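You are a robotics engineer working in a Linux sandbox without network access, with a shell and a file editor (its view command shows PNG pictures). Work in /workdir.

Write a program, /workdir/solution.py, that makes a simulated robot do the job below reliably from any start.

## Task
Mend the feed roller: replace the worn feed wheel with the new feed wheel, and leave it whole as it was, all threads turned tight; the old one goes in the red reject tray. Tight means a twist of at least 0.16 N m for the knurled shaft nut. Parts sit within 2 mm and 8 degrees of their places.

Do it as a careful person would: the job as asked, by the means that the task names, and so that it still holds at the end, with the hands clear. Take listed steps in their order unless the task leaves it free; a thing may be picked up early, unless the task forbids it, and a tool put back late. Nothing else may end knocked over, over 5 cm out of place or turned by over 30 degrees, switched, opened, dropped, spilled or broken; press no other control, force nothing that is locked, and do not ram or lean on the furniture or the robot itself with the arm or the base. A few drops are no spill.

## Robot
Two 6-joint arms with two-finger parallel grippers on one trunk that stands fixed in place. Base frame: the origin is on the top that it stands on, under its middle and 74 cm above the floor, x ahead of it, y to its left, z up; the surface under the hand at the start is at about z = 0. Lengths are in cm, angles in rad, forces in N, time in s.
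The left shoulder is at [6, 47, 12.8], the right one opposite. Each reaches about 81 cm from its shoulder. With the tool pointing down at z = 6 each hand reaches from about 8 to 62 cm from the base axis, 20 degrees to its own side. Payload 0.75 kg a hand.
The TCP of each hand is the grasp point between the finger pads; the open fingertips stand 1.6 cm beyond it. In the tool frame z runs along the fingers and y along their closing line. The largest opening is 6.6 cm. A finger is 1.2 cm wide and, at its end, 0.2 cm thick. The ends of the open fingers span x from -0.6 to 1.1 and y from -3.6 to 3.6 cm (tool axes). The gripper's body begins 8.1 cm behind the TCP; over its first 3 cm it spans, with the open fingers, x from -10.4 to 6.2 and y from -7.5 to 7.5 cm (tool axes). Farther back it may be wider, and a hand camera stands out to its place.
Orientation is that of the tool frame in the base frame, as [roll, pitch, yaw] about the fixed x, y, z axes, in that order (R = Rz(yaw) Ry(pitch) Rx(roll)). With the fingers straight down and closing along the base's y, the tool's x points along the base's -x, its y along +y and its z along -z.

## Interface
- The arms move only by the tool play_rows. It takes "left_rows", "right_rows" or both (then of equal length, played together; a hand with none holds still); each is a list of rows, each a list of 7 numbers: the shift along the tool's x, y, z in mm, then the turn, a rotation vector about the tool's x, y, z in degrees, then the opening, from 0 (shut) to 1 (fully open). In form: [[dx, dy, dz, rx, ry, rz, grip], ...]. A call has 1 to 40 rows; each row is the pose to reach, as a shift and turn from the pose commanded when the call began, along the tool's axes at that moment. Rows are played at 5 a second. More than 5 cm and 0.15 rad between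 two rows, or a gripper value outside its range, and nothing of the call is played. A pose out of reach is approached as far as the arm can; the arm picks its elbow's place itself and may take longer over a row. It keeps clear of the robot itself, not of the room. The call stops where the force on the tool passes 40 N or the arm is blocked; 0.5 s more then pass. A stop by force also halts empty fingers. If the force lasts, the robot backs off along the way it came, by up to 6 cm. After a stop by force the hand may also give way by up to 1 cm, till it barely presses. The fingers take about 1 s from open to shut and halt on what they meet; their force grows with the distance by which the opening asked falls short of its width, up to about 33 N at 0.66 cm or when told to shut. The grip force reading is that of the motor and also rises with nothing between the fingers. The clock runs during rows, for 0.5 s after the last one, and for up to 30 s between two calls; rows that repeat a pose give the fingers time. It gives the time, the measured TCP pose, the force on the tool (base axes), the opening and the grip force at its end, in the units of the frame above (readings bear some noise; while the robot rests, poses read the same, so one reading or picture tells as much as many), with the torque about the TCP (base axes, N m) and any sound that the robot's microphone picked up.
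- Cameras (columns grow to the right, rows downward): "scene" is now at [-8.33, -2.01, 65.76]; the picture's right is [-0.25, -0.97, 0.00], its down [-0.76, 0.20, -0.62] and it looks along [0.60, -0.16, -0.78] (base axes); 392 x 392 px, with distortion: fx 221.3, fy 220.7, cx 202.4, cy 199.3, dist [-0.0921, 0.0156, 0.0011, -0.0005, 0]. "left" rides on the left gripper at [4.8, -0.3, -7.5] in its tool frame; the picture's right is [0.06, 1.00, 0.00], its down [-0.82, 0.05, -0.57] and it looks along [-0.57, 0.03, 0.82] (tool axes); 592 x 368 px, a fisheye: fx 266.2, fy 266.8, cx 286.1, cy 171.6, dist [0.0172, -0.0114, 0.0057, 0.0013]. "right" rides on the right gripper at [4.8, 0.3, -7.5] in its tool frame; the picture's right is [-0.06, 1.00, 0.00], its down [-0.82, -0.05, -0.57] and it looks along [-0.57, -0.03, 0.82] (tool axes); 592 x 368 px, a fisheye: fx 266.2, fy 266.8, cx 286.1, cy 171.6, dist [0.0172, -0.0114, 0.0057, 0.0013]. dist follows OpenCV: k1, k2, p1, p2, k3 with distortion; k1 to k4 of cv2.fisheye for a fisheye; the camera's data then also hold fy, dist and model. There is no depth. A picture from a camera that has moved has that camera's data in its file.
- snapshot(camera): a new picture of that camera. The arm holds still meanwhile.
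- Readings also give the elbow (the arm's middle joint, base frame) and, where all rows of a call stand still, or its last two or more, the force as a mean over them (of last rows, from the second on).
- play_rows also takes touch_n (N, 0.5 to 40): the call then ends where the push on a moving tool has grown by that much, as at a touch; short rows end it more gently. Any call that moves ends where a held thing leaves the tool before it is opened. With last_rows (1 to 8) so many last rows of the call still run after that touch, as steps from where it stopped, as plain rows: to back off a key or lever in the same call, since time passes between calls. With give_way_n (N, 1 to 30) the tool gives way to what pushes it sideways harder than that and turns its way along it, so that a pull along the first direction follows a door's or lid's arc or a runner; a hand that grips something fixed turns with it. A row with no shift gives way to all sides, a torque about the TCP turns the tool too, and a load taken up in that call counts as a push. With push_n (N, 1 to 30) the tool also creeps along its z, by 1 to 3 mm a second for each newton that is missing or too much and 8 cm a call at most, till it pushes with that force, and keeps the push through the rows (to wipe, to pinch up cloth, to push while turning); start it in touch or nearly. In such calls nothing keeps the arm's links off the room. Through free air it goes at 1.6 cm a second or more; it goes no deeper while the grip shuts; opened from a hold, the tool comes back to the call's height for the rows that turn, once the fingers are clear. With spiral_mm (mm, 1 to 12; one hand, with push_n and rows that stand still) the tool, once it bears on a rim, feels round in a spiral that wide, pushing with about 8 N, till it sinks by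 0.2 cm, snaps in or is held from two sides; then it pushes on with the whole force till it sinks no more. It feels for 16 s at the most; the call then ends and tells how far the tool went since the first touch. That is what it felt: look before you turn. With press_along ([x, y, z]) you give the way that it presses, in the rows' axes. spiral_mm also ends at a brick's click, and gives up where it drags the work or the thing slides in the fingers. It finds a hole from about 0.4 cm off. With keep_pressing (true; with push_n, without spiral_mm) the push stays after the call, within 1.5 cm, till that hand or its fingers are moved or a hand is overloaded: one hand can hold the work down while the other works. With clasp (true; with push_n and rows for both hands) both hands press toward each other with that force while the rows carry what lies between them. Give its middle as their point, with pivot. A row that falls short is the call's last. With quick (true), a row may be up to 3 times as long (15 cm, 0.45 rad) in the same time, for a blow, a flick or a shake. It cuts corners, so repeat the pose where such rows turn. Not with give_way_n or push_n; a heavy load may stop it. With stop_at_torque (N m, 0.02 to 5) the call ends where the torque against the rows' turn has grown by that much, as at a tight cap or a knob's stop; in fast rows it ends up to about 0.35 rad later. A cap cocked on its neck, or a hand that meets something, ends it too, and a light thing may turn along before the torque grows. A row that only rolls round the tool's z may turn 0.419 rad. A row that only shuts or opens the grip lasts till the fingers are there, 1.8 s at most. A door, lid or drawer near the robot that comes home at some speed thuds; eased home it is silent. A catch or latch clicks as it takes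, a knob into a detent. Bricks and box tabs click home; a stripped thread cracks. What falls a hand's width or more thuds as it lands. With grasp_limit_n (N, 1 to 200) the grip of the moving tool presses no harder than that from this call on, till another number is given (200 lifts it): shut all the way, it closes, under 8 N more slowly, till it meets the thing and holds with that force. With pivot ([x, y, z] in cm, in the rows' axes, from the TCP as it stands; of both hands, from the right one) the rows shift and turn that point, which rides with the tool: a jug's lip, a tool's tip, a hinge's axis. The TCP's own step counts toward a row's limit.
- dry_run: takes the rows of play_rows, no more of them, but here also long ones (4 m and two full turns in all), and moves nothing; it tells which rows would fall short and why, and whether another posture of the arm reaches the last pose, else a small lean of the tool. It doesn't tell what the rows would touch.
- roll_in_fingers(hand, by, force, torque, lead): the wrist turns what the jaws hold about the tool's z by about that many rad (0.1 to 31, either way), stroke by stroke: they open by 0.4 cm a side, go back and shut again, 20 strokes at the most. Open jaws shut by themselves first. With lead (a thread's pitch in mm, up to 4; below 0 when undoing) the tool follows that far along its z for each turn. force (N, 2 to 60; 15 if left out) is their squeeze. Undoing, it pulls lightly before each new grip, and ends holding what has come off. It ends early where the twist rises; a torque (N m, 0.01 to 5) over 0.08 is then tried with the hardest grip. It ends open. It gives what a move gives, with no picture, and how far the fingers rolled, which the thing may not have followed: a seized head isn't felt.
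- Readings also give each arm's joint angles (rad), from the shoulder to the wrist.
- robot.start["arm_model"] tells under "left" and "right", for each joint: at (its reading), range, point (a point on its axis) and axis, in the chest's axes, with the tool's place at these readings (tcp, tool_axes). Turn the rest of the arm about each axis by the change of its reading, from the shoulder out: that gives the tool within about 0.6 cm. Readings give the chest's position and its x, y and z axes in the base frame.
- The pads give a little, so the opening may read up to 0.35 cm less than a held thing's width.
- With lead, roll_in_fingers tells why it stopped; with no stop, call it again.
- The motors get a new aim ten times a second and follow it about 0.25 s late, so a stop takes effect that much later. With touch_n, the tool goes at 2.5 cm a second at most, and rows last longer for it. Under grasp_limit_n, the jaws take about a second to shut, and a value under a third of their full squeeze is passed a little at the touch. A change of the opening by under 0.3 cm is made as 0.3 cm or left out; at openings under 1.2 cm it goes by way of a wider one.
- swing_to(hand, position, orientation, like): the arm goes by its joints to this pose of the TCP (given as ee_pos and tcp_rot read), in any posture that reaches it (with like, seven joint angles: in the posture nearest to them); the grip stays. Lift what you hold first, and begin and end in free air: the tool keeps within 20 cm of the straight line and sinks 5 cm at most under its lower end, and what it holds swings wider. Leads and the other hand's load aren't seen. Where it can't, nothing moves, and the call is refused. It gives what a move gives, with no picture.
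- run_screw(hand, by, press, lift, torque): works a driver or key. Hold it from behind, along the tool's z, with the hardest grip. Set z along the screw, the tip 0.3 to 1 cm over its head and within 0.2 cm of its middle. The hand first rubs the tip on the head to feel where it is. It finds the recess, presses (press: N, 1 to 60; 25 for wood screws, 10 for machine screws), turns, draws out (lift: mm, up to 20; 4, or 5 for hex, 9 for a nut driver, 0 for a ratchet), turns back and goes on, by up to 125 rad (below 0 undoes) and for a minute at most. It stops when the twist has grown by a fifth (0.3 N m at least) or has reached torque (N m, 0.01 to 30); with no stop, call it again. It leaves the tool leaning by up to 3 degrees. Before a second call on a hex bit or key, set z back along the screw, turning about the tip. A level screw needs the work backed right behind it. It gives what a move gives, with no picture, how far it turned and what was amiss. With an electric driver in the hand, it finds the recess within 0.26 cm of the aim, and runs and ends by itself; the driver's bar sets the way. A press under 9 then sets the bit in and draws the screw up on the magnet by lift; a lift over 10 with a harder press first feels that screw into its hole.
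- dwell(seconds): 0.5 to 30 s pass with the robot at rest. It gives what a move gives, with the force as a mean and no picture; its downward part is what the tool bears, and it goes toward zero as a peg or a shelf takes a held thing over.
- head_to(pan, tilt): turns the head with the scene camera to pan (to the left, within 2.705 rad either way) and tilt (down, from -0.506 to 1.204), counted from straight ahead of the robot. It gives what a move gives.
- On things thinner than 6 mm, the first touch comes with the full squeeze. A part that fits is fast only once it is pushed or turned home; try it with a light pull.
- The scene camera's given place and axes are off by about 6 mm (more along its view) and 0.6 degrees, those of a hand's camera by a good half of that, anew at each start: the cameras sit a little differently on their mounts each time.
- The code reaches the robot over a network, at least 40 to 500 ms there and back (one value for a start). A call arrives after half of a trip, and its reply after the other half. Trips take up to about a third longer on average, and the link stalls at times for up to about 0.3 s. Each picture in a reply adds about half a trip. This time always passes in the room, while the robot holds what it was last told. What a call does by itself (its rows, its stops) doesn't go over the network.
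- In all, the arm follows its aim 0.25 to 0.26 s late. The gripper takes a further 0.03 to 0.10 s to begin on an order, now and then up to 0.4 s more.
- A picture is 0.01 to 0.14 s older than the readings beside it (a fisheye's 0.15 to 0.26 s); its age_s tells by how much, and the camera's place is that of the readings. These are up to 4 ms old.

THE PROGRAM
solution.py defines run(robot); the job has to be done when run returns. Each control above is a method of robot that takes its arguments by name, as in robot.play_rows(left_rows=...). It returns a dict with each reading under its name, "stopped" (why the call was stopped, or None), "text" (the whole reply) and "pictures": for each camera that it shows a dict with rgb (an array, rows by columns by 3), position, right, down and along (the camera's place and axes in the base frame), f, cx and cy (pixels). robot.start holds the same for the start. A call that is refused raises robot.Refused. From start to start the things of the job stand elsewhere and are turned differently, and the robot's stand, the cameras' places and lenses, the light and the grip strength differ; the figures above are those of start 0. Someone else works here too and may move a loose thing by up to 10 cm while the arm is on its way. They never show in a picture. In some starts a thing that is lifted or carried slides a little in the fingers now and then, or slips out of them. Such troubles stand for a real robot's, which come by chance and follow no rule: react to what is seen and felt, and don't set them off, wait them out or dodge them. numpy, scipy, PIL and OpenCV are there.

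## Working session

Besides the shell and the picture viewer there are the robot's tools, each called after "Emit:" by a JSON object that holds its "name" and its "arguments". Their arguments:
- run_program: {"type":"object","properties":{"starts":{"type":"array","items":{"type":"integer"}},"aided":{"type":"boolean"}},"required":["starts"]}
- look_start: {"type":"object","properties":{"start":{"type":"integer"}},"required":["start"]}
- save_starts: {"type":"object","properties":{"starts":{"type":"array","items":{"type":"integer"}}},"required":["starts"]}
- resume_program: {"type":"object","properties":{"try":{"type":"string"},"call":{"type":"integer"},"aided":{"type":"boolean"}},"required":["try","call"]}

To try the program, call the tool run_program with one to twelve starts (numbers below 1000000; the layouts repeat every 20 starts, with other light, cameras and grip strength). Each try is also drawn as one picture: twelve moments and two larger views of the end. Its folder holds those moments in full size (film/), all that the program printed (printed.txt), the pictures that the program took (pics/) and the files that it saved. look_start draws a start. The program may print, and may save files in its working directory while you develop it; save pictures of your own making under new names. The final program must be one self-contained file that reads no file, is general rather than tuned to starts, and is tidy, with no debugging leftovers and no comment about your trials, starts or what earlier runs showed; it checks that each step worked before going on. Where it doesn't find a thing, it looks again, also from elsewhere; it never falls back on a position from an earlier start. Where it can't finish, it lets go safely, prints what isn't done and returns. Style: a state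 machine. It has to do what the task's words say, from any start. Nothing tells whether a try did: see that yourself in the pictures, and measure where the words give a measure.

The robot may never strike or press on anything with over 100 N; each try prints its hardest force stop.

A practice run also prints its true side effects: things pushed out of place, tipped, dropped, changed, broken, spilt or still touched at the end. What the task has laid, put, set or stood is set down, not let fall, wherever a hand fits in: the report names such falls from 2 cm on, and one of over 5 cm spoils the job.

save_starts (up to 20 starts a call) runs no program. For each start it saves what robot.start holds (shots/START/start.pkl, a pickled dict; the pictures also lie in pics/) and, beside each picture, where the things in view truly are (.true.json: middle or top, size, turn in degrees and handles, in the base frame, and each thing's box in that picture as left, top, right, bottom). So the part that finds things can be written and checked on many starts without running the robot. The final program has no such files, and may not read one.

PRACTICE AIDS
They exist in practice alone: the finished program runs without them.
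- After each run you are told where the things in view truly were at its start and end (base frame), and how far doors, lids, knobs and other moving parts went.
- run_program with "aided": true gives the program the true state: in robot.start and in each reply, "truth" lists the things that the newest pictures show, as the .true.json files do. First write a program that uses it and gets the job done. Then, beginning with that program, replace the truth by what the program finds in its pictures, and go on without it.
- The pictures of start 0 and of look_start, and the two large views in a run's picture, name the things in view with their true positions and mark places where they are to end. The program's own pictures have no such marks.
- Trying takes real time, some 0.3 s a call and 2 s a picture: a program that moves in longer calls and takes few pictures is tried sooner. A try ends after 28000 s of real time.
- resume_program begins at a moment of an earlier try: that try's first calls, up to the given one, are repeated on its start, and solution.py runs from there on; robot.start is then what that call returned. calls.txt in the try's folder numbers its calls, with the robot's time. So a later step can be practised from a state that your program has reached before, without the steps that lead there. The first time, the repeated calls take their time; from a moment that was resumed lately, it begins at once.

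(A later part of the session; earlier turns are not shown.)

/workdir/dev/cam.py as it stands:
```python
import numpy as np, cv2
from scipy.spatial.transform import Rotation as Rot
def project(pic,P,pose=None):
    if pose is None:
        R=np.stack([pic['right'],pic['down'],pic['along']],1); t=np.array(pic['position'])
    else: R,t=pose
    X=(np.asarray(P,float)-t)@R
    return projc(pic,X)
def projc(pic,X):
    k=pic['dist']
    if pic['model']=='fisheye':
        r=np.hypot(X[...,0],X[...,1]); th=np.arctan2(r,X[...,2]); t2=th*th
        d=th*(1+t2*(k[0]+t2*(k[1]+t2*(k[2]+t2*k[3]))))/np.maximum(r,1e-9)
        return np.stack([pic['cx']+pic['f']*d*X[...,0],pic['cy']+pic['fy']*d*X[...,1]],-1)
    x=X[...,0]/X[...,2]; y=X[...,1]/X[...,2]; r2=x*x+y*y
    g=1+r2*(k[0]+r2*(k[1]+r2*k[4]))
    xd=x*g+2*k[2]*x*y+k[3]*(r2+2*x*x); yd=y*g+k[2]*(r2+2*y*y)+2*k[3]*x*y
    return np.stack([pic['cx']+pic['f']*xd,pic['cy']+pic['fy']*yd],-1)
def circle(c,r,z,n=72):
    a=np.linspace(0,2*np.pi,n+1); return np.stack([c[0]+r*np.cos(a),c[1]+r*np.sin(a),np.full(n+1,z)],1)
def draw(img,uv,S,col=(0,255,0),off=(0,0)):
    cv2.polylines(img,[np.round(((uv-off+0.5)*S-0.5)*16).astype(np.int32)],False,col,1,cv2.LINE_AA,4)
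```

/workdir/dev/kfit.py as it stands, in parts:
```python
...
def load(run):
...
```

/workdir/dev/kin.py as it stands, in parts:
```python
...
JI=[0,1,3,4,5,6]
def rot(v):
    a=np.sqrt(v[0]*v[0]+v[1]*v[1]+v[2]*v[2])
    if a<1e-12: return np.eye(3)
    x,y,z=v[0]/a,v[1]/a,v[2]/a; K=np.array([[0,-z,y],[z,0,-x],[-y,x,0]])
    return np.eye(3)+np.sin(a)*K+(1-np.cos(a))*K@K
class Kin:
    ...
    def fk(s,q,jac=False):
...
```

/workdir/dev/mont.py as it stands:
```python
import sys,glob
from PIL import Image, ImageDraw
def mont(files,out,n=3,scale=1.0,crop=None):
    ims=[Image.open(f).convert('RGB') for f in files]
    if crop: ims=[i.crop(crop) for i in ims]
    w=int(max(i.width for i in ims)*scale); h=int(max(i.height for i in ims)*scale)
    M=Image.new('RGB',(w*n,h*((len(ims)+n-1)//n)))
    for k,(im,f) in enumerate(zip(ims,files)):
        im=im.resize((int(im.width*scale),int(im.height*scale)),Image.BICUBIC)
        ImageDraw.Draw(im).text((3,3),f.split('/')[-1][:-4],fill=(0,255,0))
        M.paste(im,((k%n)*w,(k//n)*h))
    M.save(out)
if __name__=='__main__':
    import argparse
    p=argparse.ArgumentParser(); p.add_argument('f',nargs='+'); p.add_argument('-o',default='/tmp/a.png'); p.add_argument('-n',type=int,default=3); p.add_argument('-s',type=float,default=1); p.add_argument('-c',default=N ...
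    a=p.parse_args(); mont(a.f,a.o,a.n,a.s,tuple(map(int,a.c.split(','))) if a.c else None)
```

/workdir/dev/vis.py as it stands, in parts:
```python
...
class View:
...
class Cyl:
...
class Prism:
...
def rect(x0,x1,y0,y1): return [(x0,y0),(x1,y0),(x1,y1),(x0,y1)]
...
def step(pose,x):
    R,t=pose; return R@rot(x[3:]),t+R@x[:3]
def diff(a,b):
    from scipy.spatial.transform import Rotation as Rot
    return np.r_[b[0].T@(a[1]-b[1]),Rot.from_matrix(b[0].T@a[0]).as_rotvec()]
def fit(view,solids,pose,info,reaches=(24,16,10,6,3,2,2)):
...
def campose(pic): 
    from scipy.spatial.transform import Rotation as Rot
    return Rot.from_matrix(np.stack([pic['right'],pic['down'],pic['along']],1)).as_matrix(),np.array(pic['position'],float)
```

```bash
cd /workdir; cat > dev/core0.py <<'EOF'
import math, pickle, time
import cv2, numpy as np
from scipy.spatial.transform import Rotation as Rot
from scipy.optimize import least_squares
np.set_printoptions(precision=3,suppress=True,linewidth=220)
def down(yaw=0.0,pitch=0.0):
    return rot([0,0,math.radians(yaw)])@np.diag([-1.,1,-1])@rot([0,math.radians(pitch),0])
def rvec(R): return Rot.from_matrix(R).as_rotvec()
BASE=[Prism(rect(-3.93,3.93,-4.235,4.235),0,1.2,'blue',0.15),Prism(rect(-1.175,1.175,-6.68,6.68),0,0.8,'blue',0.05,n=14),Cyl(2.3,1.2,3.3,'blue',0.1,use=False),Cyl(1.75,3.3,4.4,'grey',use=False),
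 Cyl(2.497,4.41,6.7,'orange',0.2),Cyl(1.5,6.8,8.4,'black',use=False),Cyl(2.45,8.4,10.8,'brown',use=False),Cyl(1.5,10.8,12.4,'black',use=False),Cyl(2.497,12.41,14.7,'orange',0.2),
 Cyl(1.75,14.8,16,'grey',use=False),Cyl(2.85,16,16.4,'black',use=False),Cyl(1.5,16,17.6,'black',use=False),Cyl(1.492,17.595,18.98,'gold',0.05)]
PLAY=np.array([3,15,6,3,4,4])*1e-3; SAG=np.array([0,-5,0,0,0,0])*1e-3
class Arm:
    def __init__(s,robot):
        s.r=robot; st=robot.start; s.log=[('start',{},st)]; s.K=Kin(st); s.take(st)
        s.cp,s.cR=s.rp,s.rR; s.g=st['right_width']/6.6 if st['right_width']<6.4 else 1.0
        s.x=np.zeros(15); s.views=[]; s.dir=np.zeros(6); s.qd=s.q.copy(); s.bias=np.zeros(6)
        s.Rm=rot([-0.4695,-0.4975,1.5755]); s.tm=np.array([4.785,0.31,-7.42])
    def take(s,o):
        s.last=o; s.rp=np.array(o['right_ee_pos']); s.rR=Rot.from_euler('xyz',o['right_tcp_rot']).as_matrix()
        s.q=s.K.ik(s.rp,s.rR,np.array(o['right_joint angles'])[JI])
    def call(s,name,**k):
        o=getattr(s.r,name)(**k); s.log.append((name,k,o))
        if 'right_ee_pos' in o: s.take(o)
        return o
    def pose(s,q=None): return s.K.fk((s.q if q is None else q)+s.x[:6])
    def ik(s,p,R,q): return s.K.ik(p,R,q+s.x[:6])-s.x[:6]
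    def cam(s,q,x=None):
        x=s.x if x is None else x; p,R=s.K.fk(q+x[:6]); return step((R@s.Rm,p+R@s.tm),x[6:12])
    def play(s,qs,g=None,**k):
        g=s.g if g is None else g; rows=[]
        for q in qs:
            p,R=s.K.fk(q); rows.append([float(v) for v in (*(s.cR.T@(p-s.cp)*10),*np.degrees(rvec(s.cR.T@R)),g)])
        o=s.call('play_rows',right_rows=rows,**k); s.cp,s.cR,s.g=p,R,g; s.qc=q
        if o['stopped']: s.resync()
        return o
    def resync(s): s.cp,s.cR=s.rp,s.rR; s.qd=s.q.copy(); s.dir=np.zeros(6); s.bias[:]=0
    def go(s,p,R,g=None,step=2.5,astep=0.11,hold=0,**k):
        p0,R0=s.pose(s.qd); w=rvec(R@R0.T); n=int(max(1,math.ceil(np.linalg.norm(p-p0)/step),math.ceil(np.linalg.norm(w)/astep))); qs=[]; q=s.qd
        for i in range(1,n+1):
            q2=s.ik(p0+(p-p0)*i/n,rot(w*i/n)@R0,q); d=q2-q; s.dir=np.clip(s.dir+d/0.002,-1,1); q=q2; qs.append(q+SAG+PLAY*s.dir)
        s.qd=q; s.bias[:]=0
        return s.play(qs+[qs[-1]]*hold,g,**k)
    def settle(s,p,R,tol=0.07,n=6,verbose=False):
        qt=s.ik(p,R,s.q); s.qd=qt
        for i in range(n):
            p1,R1=s.pose(); ep=np.linalg.norm(p1-p); ea=np.linalg.norm(rvec(R1@R.T))
            if verbose: print('   settle',(p1-p).round(2),(1000*(qt-s.q)).round(1),(1000*(s.qc-s.q)).round(1))
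            if ep<tol and ea<0.012: break
            e=qt-s.q; lead=s.qc-s.q-SAG; mv=abs(e)>np.array([0.8,0.8,0.8,2,2,2])*1e-3
            lead=np.where(e>0,np.maximum(lead,0.7*PLAY),np.minimum(lead,-0.7*PLAY))
            s.play([np.where(mv,qt+SAG+lead,s.qc)]); s.dir=np.where(mv,np.sign(e),s.dir)
        return i
    def rest(s):
        for _ in range(6):
            q=s.q; s.call('dwell',seconds=0.5)
            if abs(s.q-q).max()<0.004: break
    def snap(s):
        pic=s.call('snapshot',camera='right')['pictures']['right']; R,t=campose(pic); R=R@s.Rm.T
        v=View(pic); v.q=s.K.ik(t-R@s.tm,R,s.q); return v
    def rel(s,pose,x=None):
        x=s.x if x is None else x; Rz=rot([0,0,-x[14]]); return Rz@pose[0],Rz@(pose[1]-[s.c0[0]+x[12],s.c0[1]+x[13],0])
    def centre(s): return np.array([s.c0[0]+s.x[12],s.c0[1]+s.x[13],0])
    def sight(s,v,solids):
        first=len(s.views)<3
        pose,inf=fit(v,solids,s.rel(s.cam(v.q)),np.diag([1,1,1,300,300,300.]),(24,16,10,6,3,2,2) if first else (10,6,3,2,2))
        L=np.linalg.cholesky(np.linalg.inv(np.linalg.inv(inf['H']+1e-3*np.eye(6))+np.diag([.02,.02,.02,.001,.001,.001])**2)).T
        s.views.append((v.q,pose,L))
        def res(x): return np.r_[np.concatenate([L@diff(s.rel(s.cam(q,x),x),P) for q,P,L in s.views]),x[:6]/np.array([.01,.015,.015,.04,.04,.04]),x[6:9]/0.35,x[9:12]/0.008,x[12:14]/1,x[14]/0.1]
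        r=least_squares(res,s.x,loss='soft_l1',f_scale=2); s.x=r.x
        print('sight',len(inf['res']),np.median(abs(inf['res'])).round(2),'chi',round(2*r.cost/6/len(s.views),2),s.x)
    def say(s,tag=''):
        o=s.last; p,R=s.pose(); print(tag,'t',o['time'],'p',(p-s.centre()).round(2),'tilt',np.degrees(R[:2,2]).round(1),'F',o['right_wrist_force'],'M',o['right_moment'],'w',o['right_width'],o['right_finger_force'],o['stopped'],{k:v for k,v in o.items() if not k.startswith(('left','right','chest','head','time','text','truth','pictures','stopped'))})
    def save(s): pickle.dump(s.log,open('log.pkl','wb'))
def calibrate(a):
    for d,z,yaw in [(7,26,0),(9,18,0),(7,24,-40),(3,27,45),(7,24,100),(8,19,45),(2,24,10)]:
        c=a.centre(); a.go(c+[-d*math.cos(math.radians(yaw)),-d*math.sin(math.radians(yaw)),z],down(yaw),hold=1); a.rest(); a.sight(a.snap(),BASE)
EOF
cat > dev/e4.py <<'EOF'
def run(robot):
    a=Arm(robot); a.c0=np.array([39.6,-14.5])
    try:
        calibrate(a); c=a.centre(); print('X=',list(a.x))
        print(a.call('dry_run',right_rows=[[0,0,0,0,0,0,1]])['text'])
        for g in (0.75,0.5,0.25,0.0,1.0):
            a.go(c+[-5,0,28],down(0),g,hold=3); a.snap(); a.say('g')
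        a.go(c+[0,0,22],down(0),0.7); a.settle(c+[0,0,22],down(0),verbose=True)
        a.go(c+[0,0,19.2],down(0),step=0.7); a.settle(c+[0,0,19.2],down(0),verbose=True); a.say('at nut'); a.snap()
        for i in range(3):
            o=a.call('roll_in_fingers',hand='right',by=-6.0,force=30,lead=-1.5); a.say('roll'); print(o['text'][-400:]); a.snap()
            print([ (t['name'],t['centre'],t['yaw'],t['tilt']) for t in a.log[-1][2]['truth'] if 'shaft nut' in t['name']])
    finally:
        a.save()
EOF
cat > dev/mk.sh <<'EOF'
#!/bin/bash
cd /workdir; cat dev/kin.py dev/cam.py dev/vis.py dev/core0.py "$@" | grep -v '^from kin\|^from cam' > solution.py
EOF
chmod +x dev/mk.sh; dev/mk.sh dev/e4.py
```

```text
(no output)
```

Emit:
{"name": "run_program", "arguments": {"starts": [0], "aided": true}}

```text
start 0: the program ran to its end; ended at 208 s after 53 calls; force stops 0; side effects: none; picture: runs/005_start0/film.png
truly, at the start (base frame, cm): feed wheel middle [39.6, -14.5, 5.6], turned -90.0 degrees; wheel spacer middle [39.6, -14.5, 7.6], turned -90.0 degrees; feed wheel middle [31.3, -21.6, 1.2], turned 110.0 degrees; wheel spacer middle [39.6, -14.5, 11.6], turned -90.0 degrees; feed wheel middle [39.6, -14.5, 13.6], turned -90.0 degrees; ball bearing middle [39.6, -14.5, 15.4], turned -90.0 degrees; chain sprocket middle [39.6, -14.5, 16.8], turned -90.0 degrees; knurled shaft nut middle [39.6, -14.5, 18.3], turned -90.0 degrees; worn feed wheel middle [39.6, -14.5, 9.6], turned -90.0 degrees; red reject tray top [50.6, -0.5, 0.4], turned -90.0 degrees; rail thumb nut middle [28.6, 41.5, 2.7], turned -90.0 degrees; terminal rail middle [34.1, 39.0, 3.1], turned -90.0 degrees; rail thumb nut middle [28.6, 36.5, 2.7], turned -90.0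 degrees; housing end plate middle [40.6, 39.0, 3.4], turned -90.0 degrees; cable grommet middle [23.9, 34.0, 2.7], turned -90.0 degrees; housing parts board middle [35.1, 39.0, 1.3], turned -90.0 degrees
truly, at the end (base frame, cm): feed wheel middle [39.6, -14.5, 5.6], turned -90.0 degrees; wheel spacer middle [39.6, -14.5, 7.6], turned -90.0 degrees; feed wheel middle [31.3, -21.6, 1.2], turned 110.0 degrees; wheel spacer middle [39.6, -14.5, 11.6], turned -88.0 degrees; feed wheel middle [39.6, -14.5, 13.6], turned -93.0 degrees; ball bearing middle [39.6, -14.5, 15.4], turned -85.0 degrees; chain sprocket middle [39.6, -14.5, 16.8], turned -91.0 degrees; knurled shaft nut middle [39.6, -14.5, 18.3], turned -87.0 degrees; worn feed wheel middle [39.6, -14.5, 9.6], turned -89.0 degrees; red reject tray top [50.6, -0.5, 0.4], turned -90.0 degrees; reject tray middle [50.6, -0.5, 1.5], turned -90.0 degrees; rail thumb nut middle [28.6, 41.5, 2.7], turned -90.0 degrees; terminal rail middle [34.1, 39.0, 3.1], turned -90.0 degrees; rail thumb nut middle [28.6, 36.5, 2.7], turned -90.0 degrees; housing end plate middle [40.6, 39.0, 3.4], turned -90.0 degrees; feed roller leaflet middle [63.1, -38.8, 13.3], turned -78.0 degrees
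.6   3.6  -4.9  -6.7]
   settle [ 0.06 -0.03  0.02] [ 1.5  1.5 -1.7 -0.1  3.3  6.3] [ -1.4 -31.7  -5.9   2.    6.1  -0.5]
   settle [-0.02 -0.07  0.1 ] [ 1.2  1.   1.8 -0.8 -4.6  3.7] [ 3.3  6.5 -4.1  1.3  1.5  6.5]
   settle [0.02 0.03 0.08] [ 0.2 -2.6  6.7 -0.7 -5.6 -4.3] [ 3.6  3.8 10.9  1.4 -8.4  2.2]
   settle [-0.01  0.06 -0.21] [-0.8 -2.2 -3.5 -0.7  4.2 -1. ] [  2.5 -17.7   7.4   1.4  -4.2  -3.8]
at nut t 51.9 p [-0.02 -0.06 18.95] tilt [-0.3 -0.1] F [-0.1, -0.6, -2.8] M [0.05, -0.08, 0.0] w 4.64 0.0 None {}
roll t 172.6 p [ 0.33 -0.11 15.65] tilt [ 0.2 -0.3] F [-1.7, -1.0, -0.9] M [0.01, -0.02, 0.02] w 6.56 0.1 it turns too hard, or the strokes slip, at about 1.23 N m {'fingers rolled': -4.992, 'strokes': 8}
ent: [0.01, -0.02, 0.02]
right_width: 6.56
right_finger_force: 0.1
right_joint angles: [0.754, 0.384, 0.0, 1.281, 0.033, 1.463, 0.848]
right_elbow: [18.2, -35.5, 38.4]
chest position: [-0.0, 0.01, 12.81]
chest axes: [[1.0, 0.0, 0.0], [0.0, 1.0, 0.0], [0.0, 0.0, 1.0]]
head pan, tilt: [-0.257, 0.897]
fingers rolled: -4.992
strokes: 8
stopped: it turns too hard, or the strokes slip, at about 1.23 N m
[('knurled shaft nut', [39.6, -14.5, 18.3], -87.0, 0)]
roll t 194.4 p [ 0.28  0.09 15.69] tilt [-0.3 -0. ] F [0.5, 0.9, 0.8] M [0.03, -0.09, 0.01] w 6.59 0.1 it turns too hard, or the strokes slip, at about 1.29 N m {'fingers rolled': -0.733, 'strokes': 3}
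nt: [0.03, -0.09, 0.01]
right_width: 6.59
right_finger_force: 0.1
right_joint angles: [0.754, 0.391, 0.0, 1.271, 0.042, 1.47, 0.129]
right_elbow: [18.28, -35.4, 38.29]
chest position: [-0.0, 0.01, 12.81]
chest axes: [[1.0, 0.0, 0.0], [0.0, 1.0, 0.0], [0.0, 0.0, 1.0]]
head pan, tilt: [-0.257, 0.897]
fingers rolled: -0.733
strokes: 3
stopped: it turns too hard, or the strokes slip, at about 1.29 N m
[('knurled shaft nut', [39.6, -14.5, 18.3], -87.0, 0)]
roll t 207.7 p [ 0.32  0.22 15.7 ] tilt [-0.4  0.5] F [-0.4, -0.8, -0.9] M [0.04, 0.04, 0.02] w 6.59 0.0 it turns too hard, or the strokes slip, at about 1.41 N m {'fingers rolled': -0.244, 'strokes': 2}
t: [0.04, 0.04, 0.02]
right_width: 6.59
right_finger_force: 0.0
right_joint angles: [0.752, 0.391, 0.0, 1.269, 0.049, 1.468, -0.108]
right_elbow: [18.41, -35.4, 38.29]
chest position: [-0.0, 0.01, 12.81]
chest axes: [[1.0, 0.0, 0.0], [0.0, 1.0, 0.0], [0.0, 0.0, 1.0]]
head pan, tilt: [-0.257, 0.897]
fingers rolled: -0.244
strokes: 2
stopped: it turns too hard, or the strokes slip, at about 1.41 N m
[('knurled shaft nut', [39.6, -14.5, 18.3], -87.0, 0)]
```

```bash
cd /workdir; head -32 runs/005_start0/printed.txt | cut -c1-260; cat runs/005_start0/calls.txt | tail -12 | tr '\n' ';'; python3 dev/mont.py $(ls runs/005_start0/pics/*right.png | tail -9) -n 3 -s 0.9
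```

```text
sight 169 0.14 chi 0.32 [ 0.003 -0.004 -0.004 -0.037  0.014 -0.011  0.071  0.051 -0.106 -0.001 -0.001 -0.002  0.139 -0.64  -0.024]
sight 190 0.2 chi 0.4 [ 0.003 -0.004  0.    -0.039  0.008 -0.017  0.048  0.125 -0.241 -0.002 -0.001 -0.002  0.28  -0.6   -0.017]
sight 171 0.16 chi 0.35 [ 0.002 -0.004  0.002 -0.037  0.012 -0.026  0.171 -0.021 -0.394 -0.007  0.002 -0.     0.052 -0.471 -0.011]
sight 141 0.25 chi 0.39 [ 0.002 -0.002  0.    -0.038  0.016 -0.031  0.071 -0.025 -0.43  -0.007  0.005  0.002  0.005 -0.517 -0.006]
sight 122 0.27 chi 0.32 [ 0.002 -0.003  0.002 -0.038  0.015 -0.033  0.052 -0.005 -0.428 -0.007  0.006  0.002  0.014 -0.54  -0.005]
sight 177 0.2 chi 0.31 [ 0.002 -0.002  0.001 -0.039  0.015 -0.033  0.061 -0.007 -0.416 -0.007  0.005  0.002  0.029 -0.535 -0.005]
sight 147 0.2 chi 0.29 [ 0.002 -0.003  0.001 -0.039  0.016 -0.028  0.094 -0.02  -0.401 -0.007  0.005  0.002  0.019 -0.542 -0.009]
X= [np.float64(0.0019220118359116647), np.float64(-0.002575363638461785), np.float64(0.0007776266510196982), np.float64(-0.038593164985262066), np.float64(0.016007728925236622), np.float64(-0.02800438937745328), np.float64(0.09424704031914691), np.float64(-0.0
every row is in reach
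g t 29.8 p [-4.85  0.05 27.54] tilt [-0.6 -0.6] F [1.8, 1.0, -1.0] M [0.02, -0.12, -0.01] w 4.99 0.0 None {}
g t 31.7 p [-4.94  0.11 27.69] tilt [-0.4 -0.4] F [2.5, 2.6, -0.1] M [0.03, 0.02, 0.03] w 3.3 0.0 None {}
g t 33.6 p [-5.    0.12 27.78] tilt [-0.4 -0.3] F [1.4, 0.8, -0.9] M [-0.04, -0.03, -0.01] w 1.6 0.0 None {}
g t 35.5 p [-5.04  0.13 27.83] tilt [-0.5 -0.2] F [1.0, 2.4, 1.0] M [-0.05, 0.01, -0.02] w 0.0 25.6 None {}
g t 38.0 p [-4.99  0.14 27.89] tilt [-0.2 -0.1] F [2.8, 3.0, 1.2] M [-0.09, 0.05, 0.02] w 6.56 0.1 None {}
   settle [ 0.1  -0.05 -0.13] [ 3.6 -7.9  8.  -3.2 -8.5  8.9] [  0.6   2.1  14.   -1.3 -12.5   4.9]
   settle [ 0.19 -0.02 -0.46] [ 3.8 -8.6 -2.1 -1.6  3.9  1.8] [  5.9 -24.1  11.9  -3.7  -8.7   6.7]
   settle [-0.04  0.04 -0.3 ] [-1.7 -8.7  3.6  1.2 -7.  -5.7] [  4.3 -32.7  -0.6  -0.9  -4.2  -0.9]
   settle [-0.01  0.07  0.06] [-1.1  2.1 -1.4 -0.1  4.1 -5.2] [ -3.2 -30.6   2.8  -2.2  -0.1  -8. ]
   settle [-0.01 -0.09  0.06] [ 0.8  2.9 -2.5  1.1 -0.2  5.8] [-2.4  8.4 -6.7 -1.   2.6 -2.1]
   settle [ 0.07 -0.05  0.  ] [ 1.3 -0.2  0.3  1.2  0.3 -0.6] [ 3.4  8.2 -6.4 -0.9  3.1  2.2]
   settle [ 0.02  0.05 -0.2 ] [-1.7 -7.7  5.4  2.9 -5.5 -6.1] [  1.3 -27.7  11.4  -0.1  -9.5  -2.2]
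   settle [ 0.05  0.06 -0.34] [-0.8 -5.5 -2.8  1.5  4.6 -3.9] [ -2.9 -33.2   8.6   3.6  -4.9  -6.7]
   settle [ 0.06 -0.03  0.02] [ 1.5  1.5 -1.7 -0.1  3.3  6.3] [ -1.4 -31.7  -5.9   2.    6.1  -0.5]
   settle [-0.02 -0.07  0.1 ] [ 1.2  1.   1.8 -0.8 -4.6  3.7] [ 3.3  6.5 -4.1  1.3  1.5  6.5]
   settle [0.02 0.03 0.08] [ 0.2 -2.6  6.7 -0.7 -5.6 -4.3] [ 3.6  3.8 10.9  1.4 -8.4  2.2]
   settle [-0.01  0.06 -0.21] [-0.8 -2.2 -3.5 -0.7  4.2 -1. ] [  2.5 -17.7   7.4   1.4  -4.2  -3.8]
at nut t 51.9 p [-0.02 -0.06 18.95] tilt [-0.3 -0.1] F [-0.1, -0.6, -2.8] M [0.05, -0.08, 0.0] w 4.64 0.0 None {}
roll t 172.6 p [ 0.33 -0.11 15.65] tilt [ 0.2 -0.3] F [-1.7, -1.0, -0.9] M [0.01, -0.02, 0.02] w 6.56 0.1 it turns too hard, or the strokes slip, at about 1.23 N m {'fingers rolled': -4.992, 'strokes': 8}
ent: [0.01, -0.02, 0.02]
right_width: 6.56
right_finger_force: 0.1
right_joint angles: [0.754, 0.384, 0.0, 1.281, 0.033, 1.463, 0.848]
42 48.3 s play_rows;43 49.4 s play_rows;44 50.2 s play_rows;45 51.1 s play_rows;46 51.9 s play_rows;47 52.1 s snapshot;48 172.6 s roll_in_fingers;49 172.7 s snapshot;50 194.4 s roll_in_fingers;51 194.6 s snapshot;52 207.7 s roll_in_fingers;53 207.8 s snapshot;
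```

View /tmp/a.png

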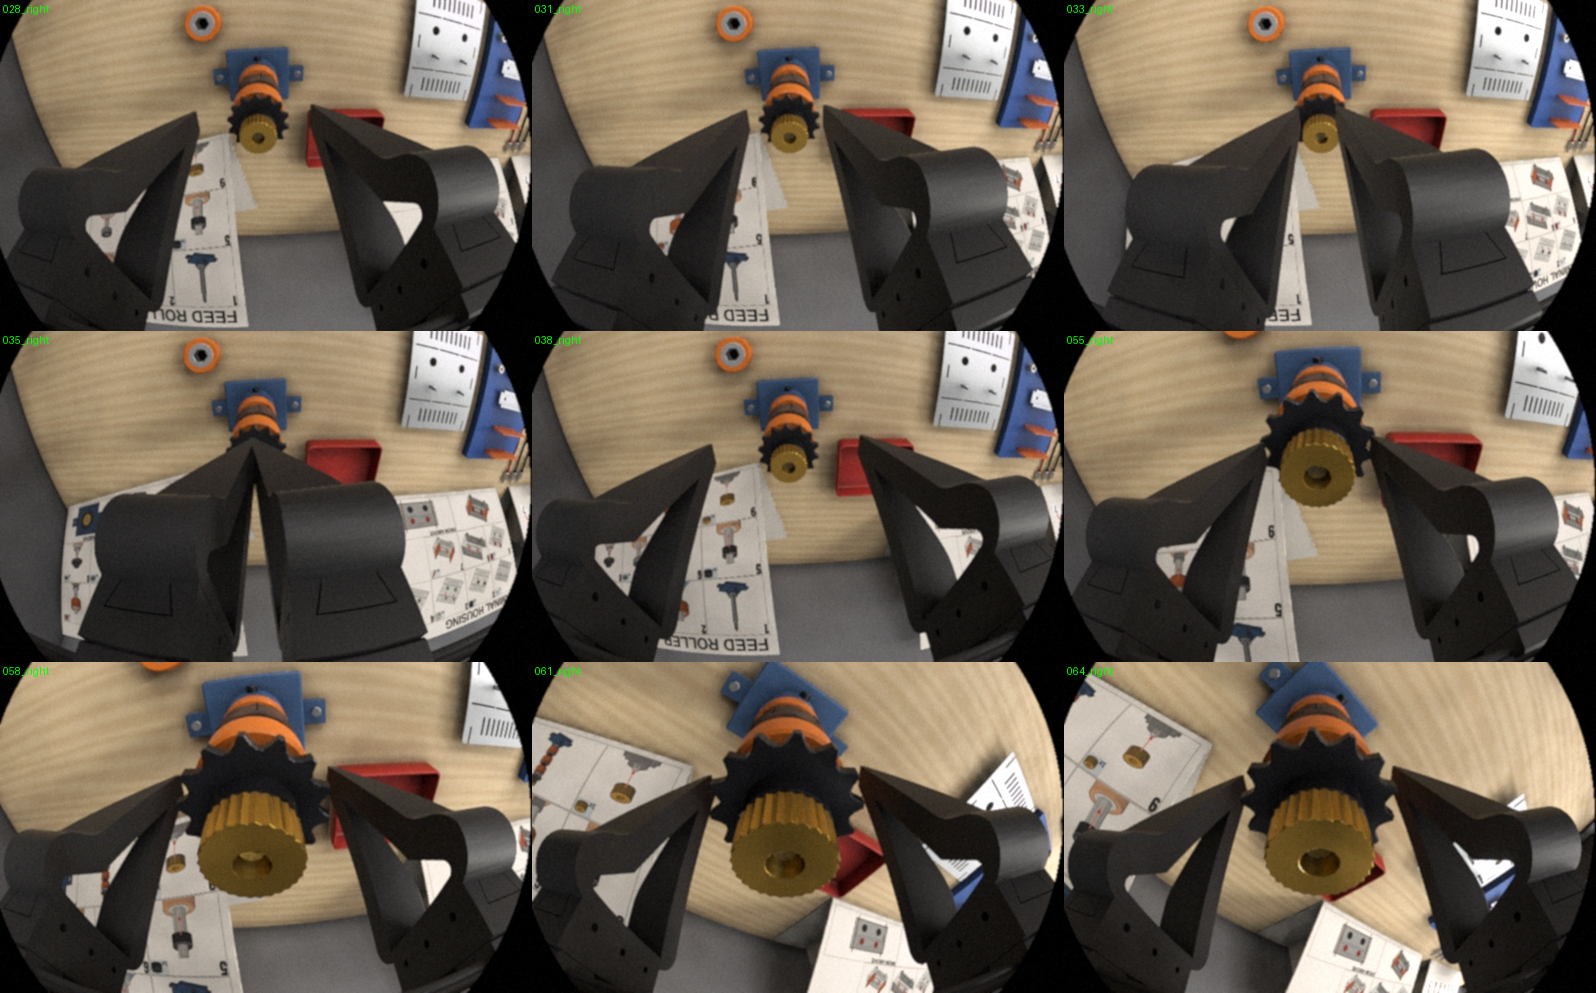

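```bash
cd /workdir; python3 - <<'EOF'
s=open('dev/core0.py').read()
s=s.replace("s.r=robot; st=robot.start;","s.n=0; s.r=robot; st=robot.start;").replace("o=getattr(s.r,name)(**k); s.log","o=getattr(s.r,name)(**k); s.n+=1; s.log")
s=s.replace("PLAY=np.array([3,15,6,3,4,4])*1e-3; SAG=np.array([0,-5,0,0,0,0])*1e-3","PLAY=np.array([3,18,7,2.5,5,4])*1e-3; SAG=np.array([0,-10,1,0,-2,0])*1e-3")
s=s.replace("    def save(s):","""    def ck(s):
        pickle.dump({k:v for k,v in s.__dict__.items() if k not in('r','log')},open(f'ck_{s.n}.pkl','wb')); print('checkpoint',s.n)
    def truth(s,*names):
        T=[o['truth'] for n,k,o in s.log if 'truth' in o][-1]
        print('   truth',[(t['name'][:9],t['centre'],t['yaw'],t['tilt']) for t in T if any(n in t['name'] for n in names) and 'centre' in t])
    def roll(s,da,dz=0,rate=0.3,**k):
        n=int(math.ceil(abs(da)/rate)); rows=[[0,0,-10*dz*i/n,0,0,math.degrees(da)*i/n,s.g] for i in range(1,n+1)]
        o=s.call('play_rows',right_rows=rows,**k)
        if o['stopped']: s.resync(); s.qc=s.q.copy(); return o
        s.cp=s.cp-s.cR[:,2]*dz; s.cR=s.cR@rot([0,0,da]); e=np.array([0,0,0,0,0,da]); s.qc=s.K.ik(s.cp,s.cR,s.qc+e); s.qd=s.qd+e
        return o
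    def grip(s,g,n=2,**k):
        s.g=g; return s.call('play_rows',right_rows=[[0,0,0,0,0,0,g]]*n,**k)
    def save(s):""")
s+='''
def resume(robot,run,n):
    a=Arm.__new__(Arm); a.__dict__.update(pickle.load(open(f'/workdir/runs/{run}/ck_{n}.pkl','rb'))); a.r=robot; a.log=[]; a.n=0; return a
'''
open('dev/core0.py','w').write(s)
EOF
cat > dev/e5.py <<'EOF'
def run(robot):
    a=Arm(robot); a.c0=np.array([39.6,-14.5])
    try:
        calibrate(a); c=a.centre()
        a.go(c+[0,0,23],down(-100),0.7)
        a.go(c+[0,0,19.0],down(-100),step=0.7); a.settle(c+[0,0,19.0],down(-100),tol=0.15); a.say('at nut'); a.ck()
        for i in range(2):
            a.grip(0.0); a.say('shut')
            for j in range(5):
                a.roll(-1.0,0.02); a.say('roll')
            a.snap(); a.truth('shaft nut')
            a.grip(0.62); a.say('open'); a.roll(5.0); a.say('back')
        a.ck()
    finally:
        a.save()
EOF
dev/mk.sh dev/e5.py
```

```text
(no output)
```

Emit:
{"name": "run_program", "arguments": {"starts": [0], "aided": true}}

```text
start 0: the program crashed; ended at 35 s after 24 calls; force stops 0; side effects: none; picture: runs/006_start0/film.png
truly, at the start (base frame, cm): feed wheel middle [39.6, -14.5, 5.6], turned -90.0 degrees; wheel spacer middle [39.6, -14.5, 7.6], turned -90.0 degrees; feed wheel middle [31.3, -21.6, 1.2], turned 110.0 degrees; wheel spacer middle [39.6, -14.5, 11.6], turned -90.0 degrees; feed wheel middle [39.6, -14.5, 13.6], turned -90.0 degrees; ball bearing middle [39.6, -14.5, 15.4], turned -90.0 degrees; chain sprocket middle [39.6, -14.5, 16.8], turned -90.0 degrees; knurled shaft nut middle [39.6, -14.5, 18.3], turned -90.0 degrees; worn feed wheel middle [39.6, -14.5, 9.6], turned -90.0 degrees; red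 reject tray top [50.6, -0.5, 0.4], turned -90.0 degrees; rail thumb nut middle [28.6, 41.5, 2.7], turned -90.0 degrees; terminal rail middle [34.1, 39.0, 3.1], turned -90.0 degrees; rail thumb nut middle [28.6, 36.5, 2.7], turned -90.0 degrees; housing end plate middle [40.6, 39.0, 3.4], turned -90.0 degrees; cable grommet middle [23.9, 34.0, 2.7], turned -90.0 degrees; housing parts board middle [35.1, 39.0, 1.3], turned -90.0 degrees
truly, at the end (base frame, cm): feed wheel middle [39.6, -14.5, 5.6], turned -90.0 degrees; wheel spacer middle [39.6, -14.5, 7.6], turned -90.0 degrees; feed wheel middle [31.3, -21.6, 1.2], turned 110.0 degrees; wheel spacer middle [39.6, -14.5, 11.6], turned -90.0 degrees; feed wheel middle [39.6, -14.5, 13.6], turned -90.0 degrees; ball bearing middle [39.6, -14.5, 15.4], turned -90.0 degrees; chain sprocket middle [39.6, -14.5, 16.8], turned -90.0 degrees; knurled shaft nut middle [39.6, -14.5, 18.3], turned -90.0 degrees; worn feed wheel middle [39.6, -14.5, 9.6], turned -90.0 degrees; red reject tray top [50.6, -0.5, 0.4], turned -90.0 degrees; reject tray middle [50.6, -0.5, 1.5], turned -90.0 degrees; rail thumb nut middle [28.6, 41.5, 2.7], turned -90.0 degrees; terminal rail middle [34.1, 39.0, 3.1], turned -90.0 degrees; rail thumb nut middle [28.6, 36.5, 2.7], turned -90.0 degrees; housing end plate middle [40.6, 39.0, 3.4], turned -90.0 degrees; cable grommet middle [23.9, 34.0, 2.7], turned -90.0 degrees
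sight 171 0.15 chi 0.33 [ 0.003 -0.004 -0.004 -0.037  0.014 -0.011  0.072  0.053 -0.111 -0.001 -0.001 -0.002  0.155 -0.651 -0.022]
sight 190 0.18 chi 0.33 [ 0.003 -0.005  0.001 -0.039  0.008 -0.018  0.043  0.136 -0.227 -0.002 -0.001 -0.002  0.262 -0.617 -0.016]
sight 172 0.16 chi 0.31 [ 0.002 -0.007  0.005 -0.038  0.014 -0.025  0.166 -0.021 -0.344 -0.007  0.003  0.     0.01  -0.559 -0.01 ]
sight 139 0.2 chi 0.38 [ 0.002 -0.004  0.002 -0.038  0.017 -0.033  0.071 -0.03  -0.394 -0.007  0.006  0.002 -0.02  -0.548 -0.004]
sight 122 0.27 chi 0.35 [ 0.002 -0.003  0.    -0.038  0.018 -0.028  0.076 -0.043 -0.401 -0.007  0.006  0.003 -0.024 -0.557 -0.009]
sight 179 0.23 chi 0.34 [ 0.002 -0.003 -0.    -0.039  0.018 -0.028  0.083 -0.045 -0.385 -0.007  0.006  0.002 -0.009 -0.558 -0.009]
sight 148 0.19 chi 0.31 [ 0.002 -0.002 -0.    -0.038  0.018 -0.025  0.105 -0.039 -0.381 -0.006  0.006  0.002 -0.01  -0.553 -0.011]
at nut t 35.0 p [ 0.03 -0.11 18.94] tilt [-0.1  0.1] F [3.9, 5.4, 0.8] M [-0.07, 0.06, 0.0] w 4.61 0.0 None {}
Traceback (most recent call last):
  File "solution.py", line 277, in run
    a.go(c+[0,0,19.0],down(-100),step=0.7); a.settle(c+[0,0,19.0],down(-100),tol=0.15); a.say('at nut'); a.ck()
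                                                                                                         ~~~~^^
  File "solution.py", line 253, in ck
    pickle.dump({k:v for k,v in s.__dict__.items() if k not in('r','log')},open(f'ck_{s.n}.pkl','wb')); print('checkpoint',s.n)
    ~~~~~~~~~~~^^^^^^^^^^^^^^^^^^^^^^^^^^^^^^^^^^^^^^^^^^^^^^^^^^^^^^^^^^^^^^^^^^^^^^^^^^^^^^^^^^^^^^^
_pickle.PicklingError: Can't pickle <class '<run_path>.Kin'>: import of module '<run_path>' failed
```

```bash
cd /workdir; cat > dev/tail.py <<'EOF'
import sys as _s, types as _t
_m=_t.ModuleType('sol'); _m.__dict__.update(globals()); _s.modules['sol']=_m
for _v in list(globals().values()):
    if isinstance(_v,type) and _v.__module__==__name__: _v.__module__='sol'
EOF
sed -i 's#"$@" |#"$@" dev/tail.py |#' dev/mk.sh; sed -i "s/        print('sight'/        if len(s.views)>6: print('sight'/" dev/core0.py; dev/mk.sh dev/e5.py
```

```text
(no output)
```

Emit:
{"name": "run_program", "arguments": {"starts": [0], "aided": true}}

```text
start 0: the program ran to its end; ended at 63 s after 43 calls; force stops 1, the hardest at 59 N; side effects: none; picture: runs/007_start0/film.png
truly, at the start (base frame, cm): feed wheel middle [39.6, -14.5, 5.6], turned -90.0 degrees; wheel spacer middle [39.6, -14.5, 7.6], turned -90.0 degrees; feed wheel middle [31.3, -21.6, 1.2], turned 110.0 degrees; wheel spacer middle [39.6, -14.5, 11.6], turned -90.0 degrees; feed wheel middle [39.6, -14.5, 13.6], turned -90.0 degrees; ball bearing middle [39.6, -14.5, 15.4], turned -90.0 degrees; chain sprocket middle [39.6, -14.5, 16.8], turned -90.0 degrees; knurled shaft nut middle [39.6, -14.5, 18.3], turned -90.0 degrees; worn feed wheel middle [39.6, -14.5, 9.6], turned -90.0 degrees; red reject tray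 top [50.6, -0.5, 0.4], turned -90.0 degrees; rail thumb nut middle [28.6, 41.5, 2.7], turned -90.0 degrees; terminal rail middle [34.1, 39.0, 3.1], turned -90.0 degrees; rail thumb nut middle [28.6, 36.5, 2.7], turned -90.0 degrees; housing end plate middle [40.6, 39.0, 3.4], turned -90.0 degrees; cable grommet middle [23.9, 34.0, 2.7], turned -90.0 degrees; housing parts board middle [35.1, 39.0, 1.3], turned -90.0 degrees
truly, at the end (base frame, cm): feed wheel middle [39.6, -14.5, 5.6], turned -90.0 degrees; wheel spacer middle [39.6, -14.5, 7.6], turned -90.0 degrees; feed wheel middle [31.3, -21.6, 1.2], turned 110.0 degrees; wheel spacer middle [39.6, -14.5, 11.6], turned -90.0 degrees; feed wheel middle [39.6, -14.5, 13.6], turned -90.0 degrees; ball bearing middle [39.6, -14.5, 15.4], turned -90.0 degrees; chain sprocket middle [39.6, -14.5, 16.8], turned -86.0 degrees; knurled shaft nut middle [39.6, -14.5, 18.3], turned -80.0 degrees; worn feed wheel middle [39.6, -14.5, 9.6], turned -90.0 degrees; red reject tray top [50.6, -0.5, 0.4], turned -90.0 degrees; reject tray middle [50.6, -0.5, 1.5], turned -90.0 degrees; rail thumb nut middle [28.6, 41.5, 2.7], turned -90.0 degrees; terminal rail middle [34.1, 39.0, 3.1], turned -90.0 degrees; rail thumb nut middle [28.6, 36.5, 2.7], turned -90.0 degrees; housing end plate middle [40.6, 39.0, 3.4], turned -90.0 degrees; housing rear flange middle [40.1, 17.5, 1.7], turned to -0.0 degrees (shut 0.0, open 110.0)
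truly, parts that move: housing rear flange turns from 0 (shut) to 110 (open) degrees: -0 at the start, -0 to -0 on the way, -0 at the end
   -0.06 19.16] tilt [0.2 0. ] F [4.3, 2.3, -3.7] M [-0.02, 0.02, -0.03] w 2.88 33.5 None {}
roll t 39.3 p [-1.13  0.89 19.22] tilt [-1.   0.6] F [-8.5, 4.5, -1.1] M [0.03, -0.02, 0.06] w 2.02 32.5 None {}
roll t 40.9 p [-1.99  0.79 19.56] tilt [-1.9  0.2] F [0.7, 1.6, 0.7] M [-0.01, 0.05, -0.01] w 0.0 20.2 stopped in row 4 (right hand): the held thing left the tool; the commanded pose is now the measured one {}
roll t 42.3 p [-2.02  0.76 19.57] tilt [-2.   0.1] F [-0.6, -0.6, -0.9] M [-0.01, -0.03, -0.01] w 0.0 20.4 None {}
roll t 43.8 p [-2.3   0.57 19.57] tilt [-2.7 -0.6] F [-7.6, -6.9, 0.9] M [0.02, -0.08, -0.11] w 0.0 20.8 None {}
roll t 45.3 p [-2.47  0.46 19.69] tilt [-2.9 -0.8] F [-5.6, -2.2, -0.3] M [-0.07, 0.08, -0.02] w 0.0 20.7 None {}
   truth [('knurled s', [39.6, -14.5, 18.3], -90.0, 0)]
open t 47.2 p [-2.17  0.83 19.89] tilt [-2.   0.1] F [-3.0, -2.8, -1.8] M [0.09, 0.0, 0.0] w 4.13 0.0 None {}
back t 49.3 p [-1.99  2.97 19.97] tilt [0.1 4. ] F [1.7, 2.0, 0.7] M [0.08, -0.04, 0.01] w 4.06 0.1 stopped in row 8 (right hand): the force on the tool passed its limit at 59 N (the readings are from after the stop); the commanded pose is now the measured one {'stops so far': '1, the hardest at 59 N'}
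shut t 50.8 p [-2.09  2.89 19.94] tilt [-0.3  3.7] F [1.7, 1.2, 0.3] M [-0.08, 0.04, 0.0] w 0.0 22.6 None {'stops so far': '1, the hardest at 59 N'}
roll t 52.2 p [-2.05  2.88 19.95] tilt [-0.1  3.6] F [2.5, 2.0, 1.5] M [-0.12, 0.05, -0.02] w 0.0 22.4 None {'stops so far': '1, the hardest at 59 N'}
roll t 53.7 p [-2.04  2.88 19.95] tilt [-0.2  3.6] F [0.9, 0.9, 1.0] M [-0.04, 0.06, -0.01] w 0.0 23.3 None {'stops so far': '1, the hardest at 59 N'}
roll t 55.0 p [-2.03  2.92 19.95] tilt [-0.   3.7] F [2.4, 3.0, 1.9] M [-0.1, 0.07, -0.01] w 0.0 23.0 None {'stops so far': '1, the hardest at 59 N'}
roll t 55.8 p [-2.07  2.89 19.94] tilt [0.1 3.5] F [-1.5, -2.1, -0.6] M [0.12, -0.03, -0.05] w 0.0 22.4 None {'stops so far': '1, the hardest at 59 N'}
roll t 56.7 p [-2.17  3.   19.96] tilt [0.1 3.4] F [-2.1, -1.0, 0.1] M [0.07, -0.06, -0.04] w 0.0 22.8 None {'stops so far': '1, the hardest at 59 N'}
   truth [('knurled s', [39.6, -14.5, 18.3], -81.0, 0)]
open t 58.6 p [-2.4   3.18 20.01] tilt [-0.3  3.6] F [-1.6, 0.4, -0.6] M [-0.02, 0.03, 0.03] w 4.1 0.0 None {'stops so far': '1, the hardest at 59 N'}
back t 62.6 p [-2.28  3.18 20.18] tilt [0.2 3.6] F [-0.2, 0.5, 0.2] M [0.04, 0.0, -0.01] w 4.1 0.1 None {'stops so far': '1, the hardest at 59 N'}
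checkpoint 43
```

```bash
cd /workdir; head -6 runs/007_start0/printed.txt | cut -c1-200; cat > dev/e6.py <<'EOF'
def run(robot):
    a=resume(robot,'007_start0',24); c=a.centre()
    try:
        a.grip(0.0); a.say('shut'); a.snap()
        for d in [-0.04]*6+[0.08]*6:
            a.roll(d); o=a.last; print(d,'q5',a.q[5].round(3),(a.pose()[0]-c).round(2),o['right_wrist_force'],o['right_moment'],o['right_width'],[t['yaw'] for t in o['truth'] if 'shaft nut' in t['name']])
        a.snap()
    finally:
        a.save()
EOF
dev/mk.sh dev/e6.py
```

```text
sight 148 0.19 chi 0.32 [ 0.002 -0.002 -0.001 -0.038  0.017 -0.027  0.112 -0.024 -0.389 -0.006  0.006  0.002  0.02  -0.516 -0.009]
at nut t 36.3 p [ 0.01 -0.02 19.03] tilt [0.1 0. ] F [1.2, 0.5, -1.3] M [0.06, -0.01, -0.02] w 4.61 0.0 None {}
checkpoint 25
shut t 37.8 p [ 0.   -0.06 19.16] tilt [0.2 0. ] F [4.3, 2.3, -3.7] M [-0.02, 0.02, -0.03] w 2.88 33.5 None {}
roll t 39.3 p [-1.13  0.89 19.22] tilt [-1.   0.6] F [-8.5, 4.5, -1.1] M [0.03, -0.02, 0.06] w 2.02 32.5 None {}
roll t 40.9 p [-1.99  0.79 19.56] tilt [-1.9  0.2] F [0.7, 1.6, 0.7] M [-0.01, 0.05, -0.01] w 0.0 20.2 stopped in row 4 (right hand): the held thing left the tool; the commanded pose is now the measur
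```

Emit:
{"name": "resume_program", "arguments": {"try": "007_start0", "call": 24, "aided": true}}

```text
start 0: the program crashed; ended at 36 s after 0 calls; force stops 0; side effects: none; picture: runs/008_start0/film.png
truly, at the start (base frame, cm): feed wheel middle [39.6, -14.5, 5.6], turned -90.0 degrees; wheel spacer middle [39.6, -14.5, 7.6], turned -90.0 degrees; feed wheel middle [31.3, -21.6, 1.2], turned 110.0 degrees; wheel spacer middle [39.6, -14.5, 11.6], turned -90.0 degrees; feed wheel middle [39.6, -14.5, 13.6], turned -90.0 degrees; ball bearing middle [39.6, -14.5, 15.4], turned -90.0 degrees; chain sprocket middle [39.6, -14.5, 16.8], turned -90.0 degrees; knurled shaft nut middle [39.6, -14.5, 18.3], turned -90.0 degrees; worn feed wheel middle [39.6, -14.5, 9.6], turned -90.0 degrees; red reject tray top [50.6, -0.5, 0.4], turned -90.0 degrees; rail thumb nut middle [28.6, 41.5, 2.7], turned -90.0 degrees; terminal rail middle [34.1, 39.0, 3.1], turned -90.0 degrees; rail thumb nut middle [28.6, 36.5, 2.7], turned -90.0 degrees; housing end plate middle [40.6, 39.0, 3.4], turned -90.0 degrees; cable grommet middle [23.9, 34.0, 2.7], turned -90.0 degrees; housing parts board middle [35.1, 39.0, 1.3], turned -90.0 degrees
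truly, at the end (base frame, cm): feed wheel middle [39.6, -14.5, 5.6], turned -90.0 degrees; wheel spacer middle [39.6, -14.5, 7.6], turned -90.0 degrees; feed wheel middle [31.3, -21.6, 1.2], turned 110.0 degrees; wheel spacer middle [39.6, -14.5, 11.6], turned -90.0 degrees; feed wheel middle [39.6, -14.5, 13.6], turned -90.0 degrees; ball bearing middle [39.6, -14.5, 15.4], turned -90.0 degrees; chain sprocket middle [39.6, -14.5, 16.8], turned -90.0 degrees; knurled shaft nut middle [39.6, -14.5, 18.3], turned -90.0 degrees; worn feed wheel middle [39.6, -14.5, 9.6], turned -90.0 degrees; red reject tray top [50.6, -0.5, 0.4], turned -90.0 degrees; reject tray middle [50.6, -0.5, 1.5], turned -90.0 degrees; rail thumb nut middle [28.6, 41.5, 2.7], turned -90.0 degrees; terminal rail middle [34.1, 39.0, 3.1], turned -90.0 degrees; rail thumb nut middle [28.6, 36.5, 2.7], turned -90.0 degrees; housing end plate middle [40.6, 39.0, 3.4], turned -90.0 degrees; cable grommet middle [23.9, 34.0, 2.7], turned -90.0 degrees
Traceback (most recent call last):
  File "solution.py", line 273, in run
    a=resume(robot,'007_start0',24); c=a.centre()
  File "solution.py", line 271, in resume
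    a=Arm.__new__(Arm); a.__dict__.update(pickle.load(open(f'/workdir/runs/{run}/ck_{n}.pkl','rb'))); a.r=robot; a.log=[]; a.n=0; return a
                                                      ~~~~^^^^^^^^^^^^^^^^^^^^^^^^^^^^^^^^^^^^^^^^
FileNotFoundError: [Errno 2] No such file or directory: '/workdir/runs/007_start0/ck_24.pkl'
```

```bash
cd /workdir; sed -i 's/,24)/,25)/' dev/e6.py; dev/mk.sh dev/e6.py; ls runs/007_start0
```

```text
calls.txt
ck_25.pkl
ck_43.pkl
film
film.png
log.pkl
pics
printed.txt
solution.py
```

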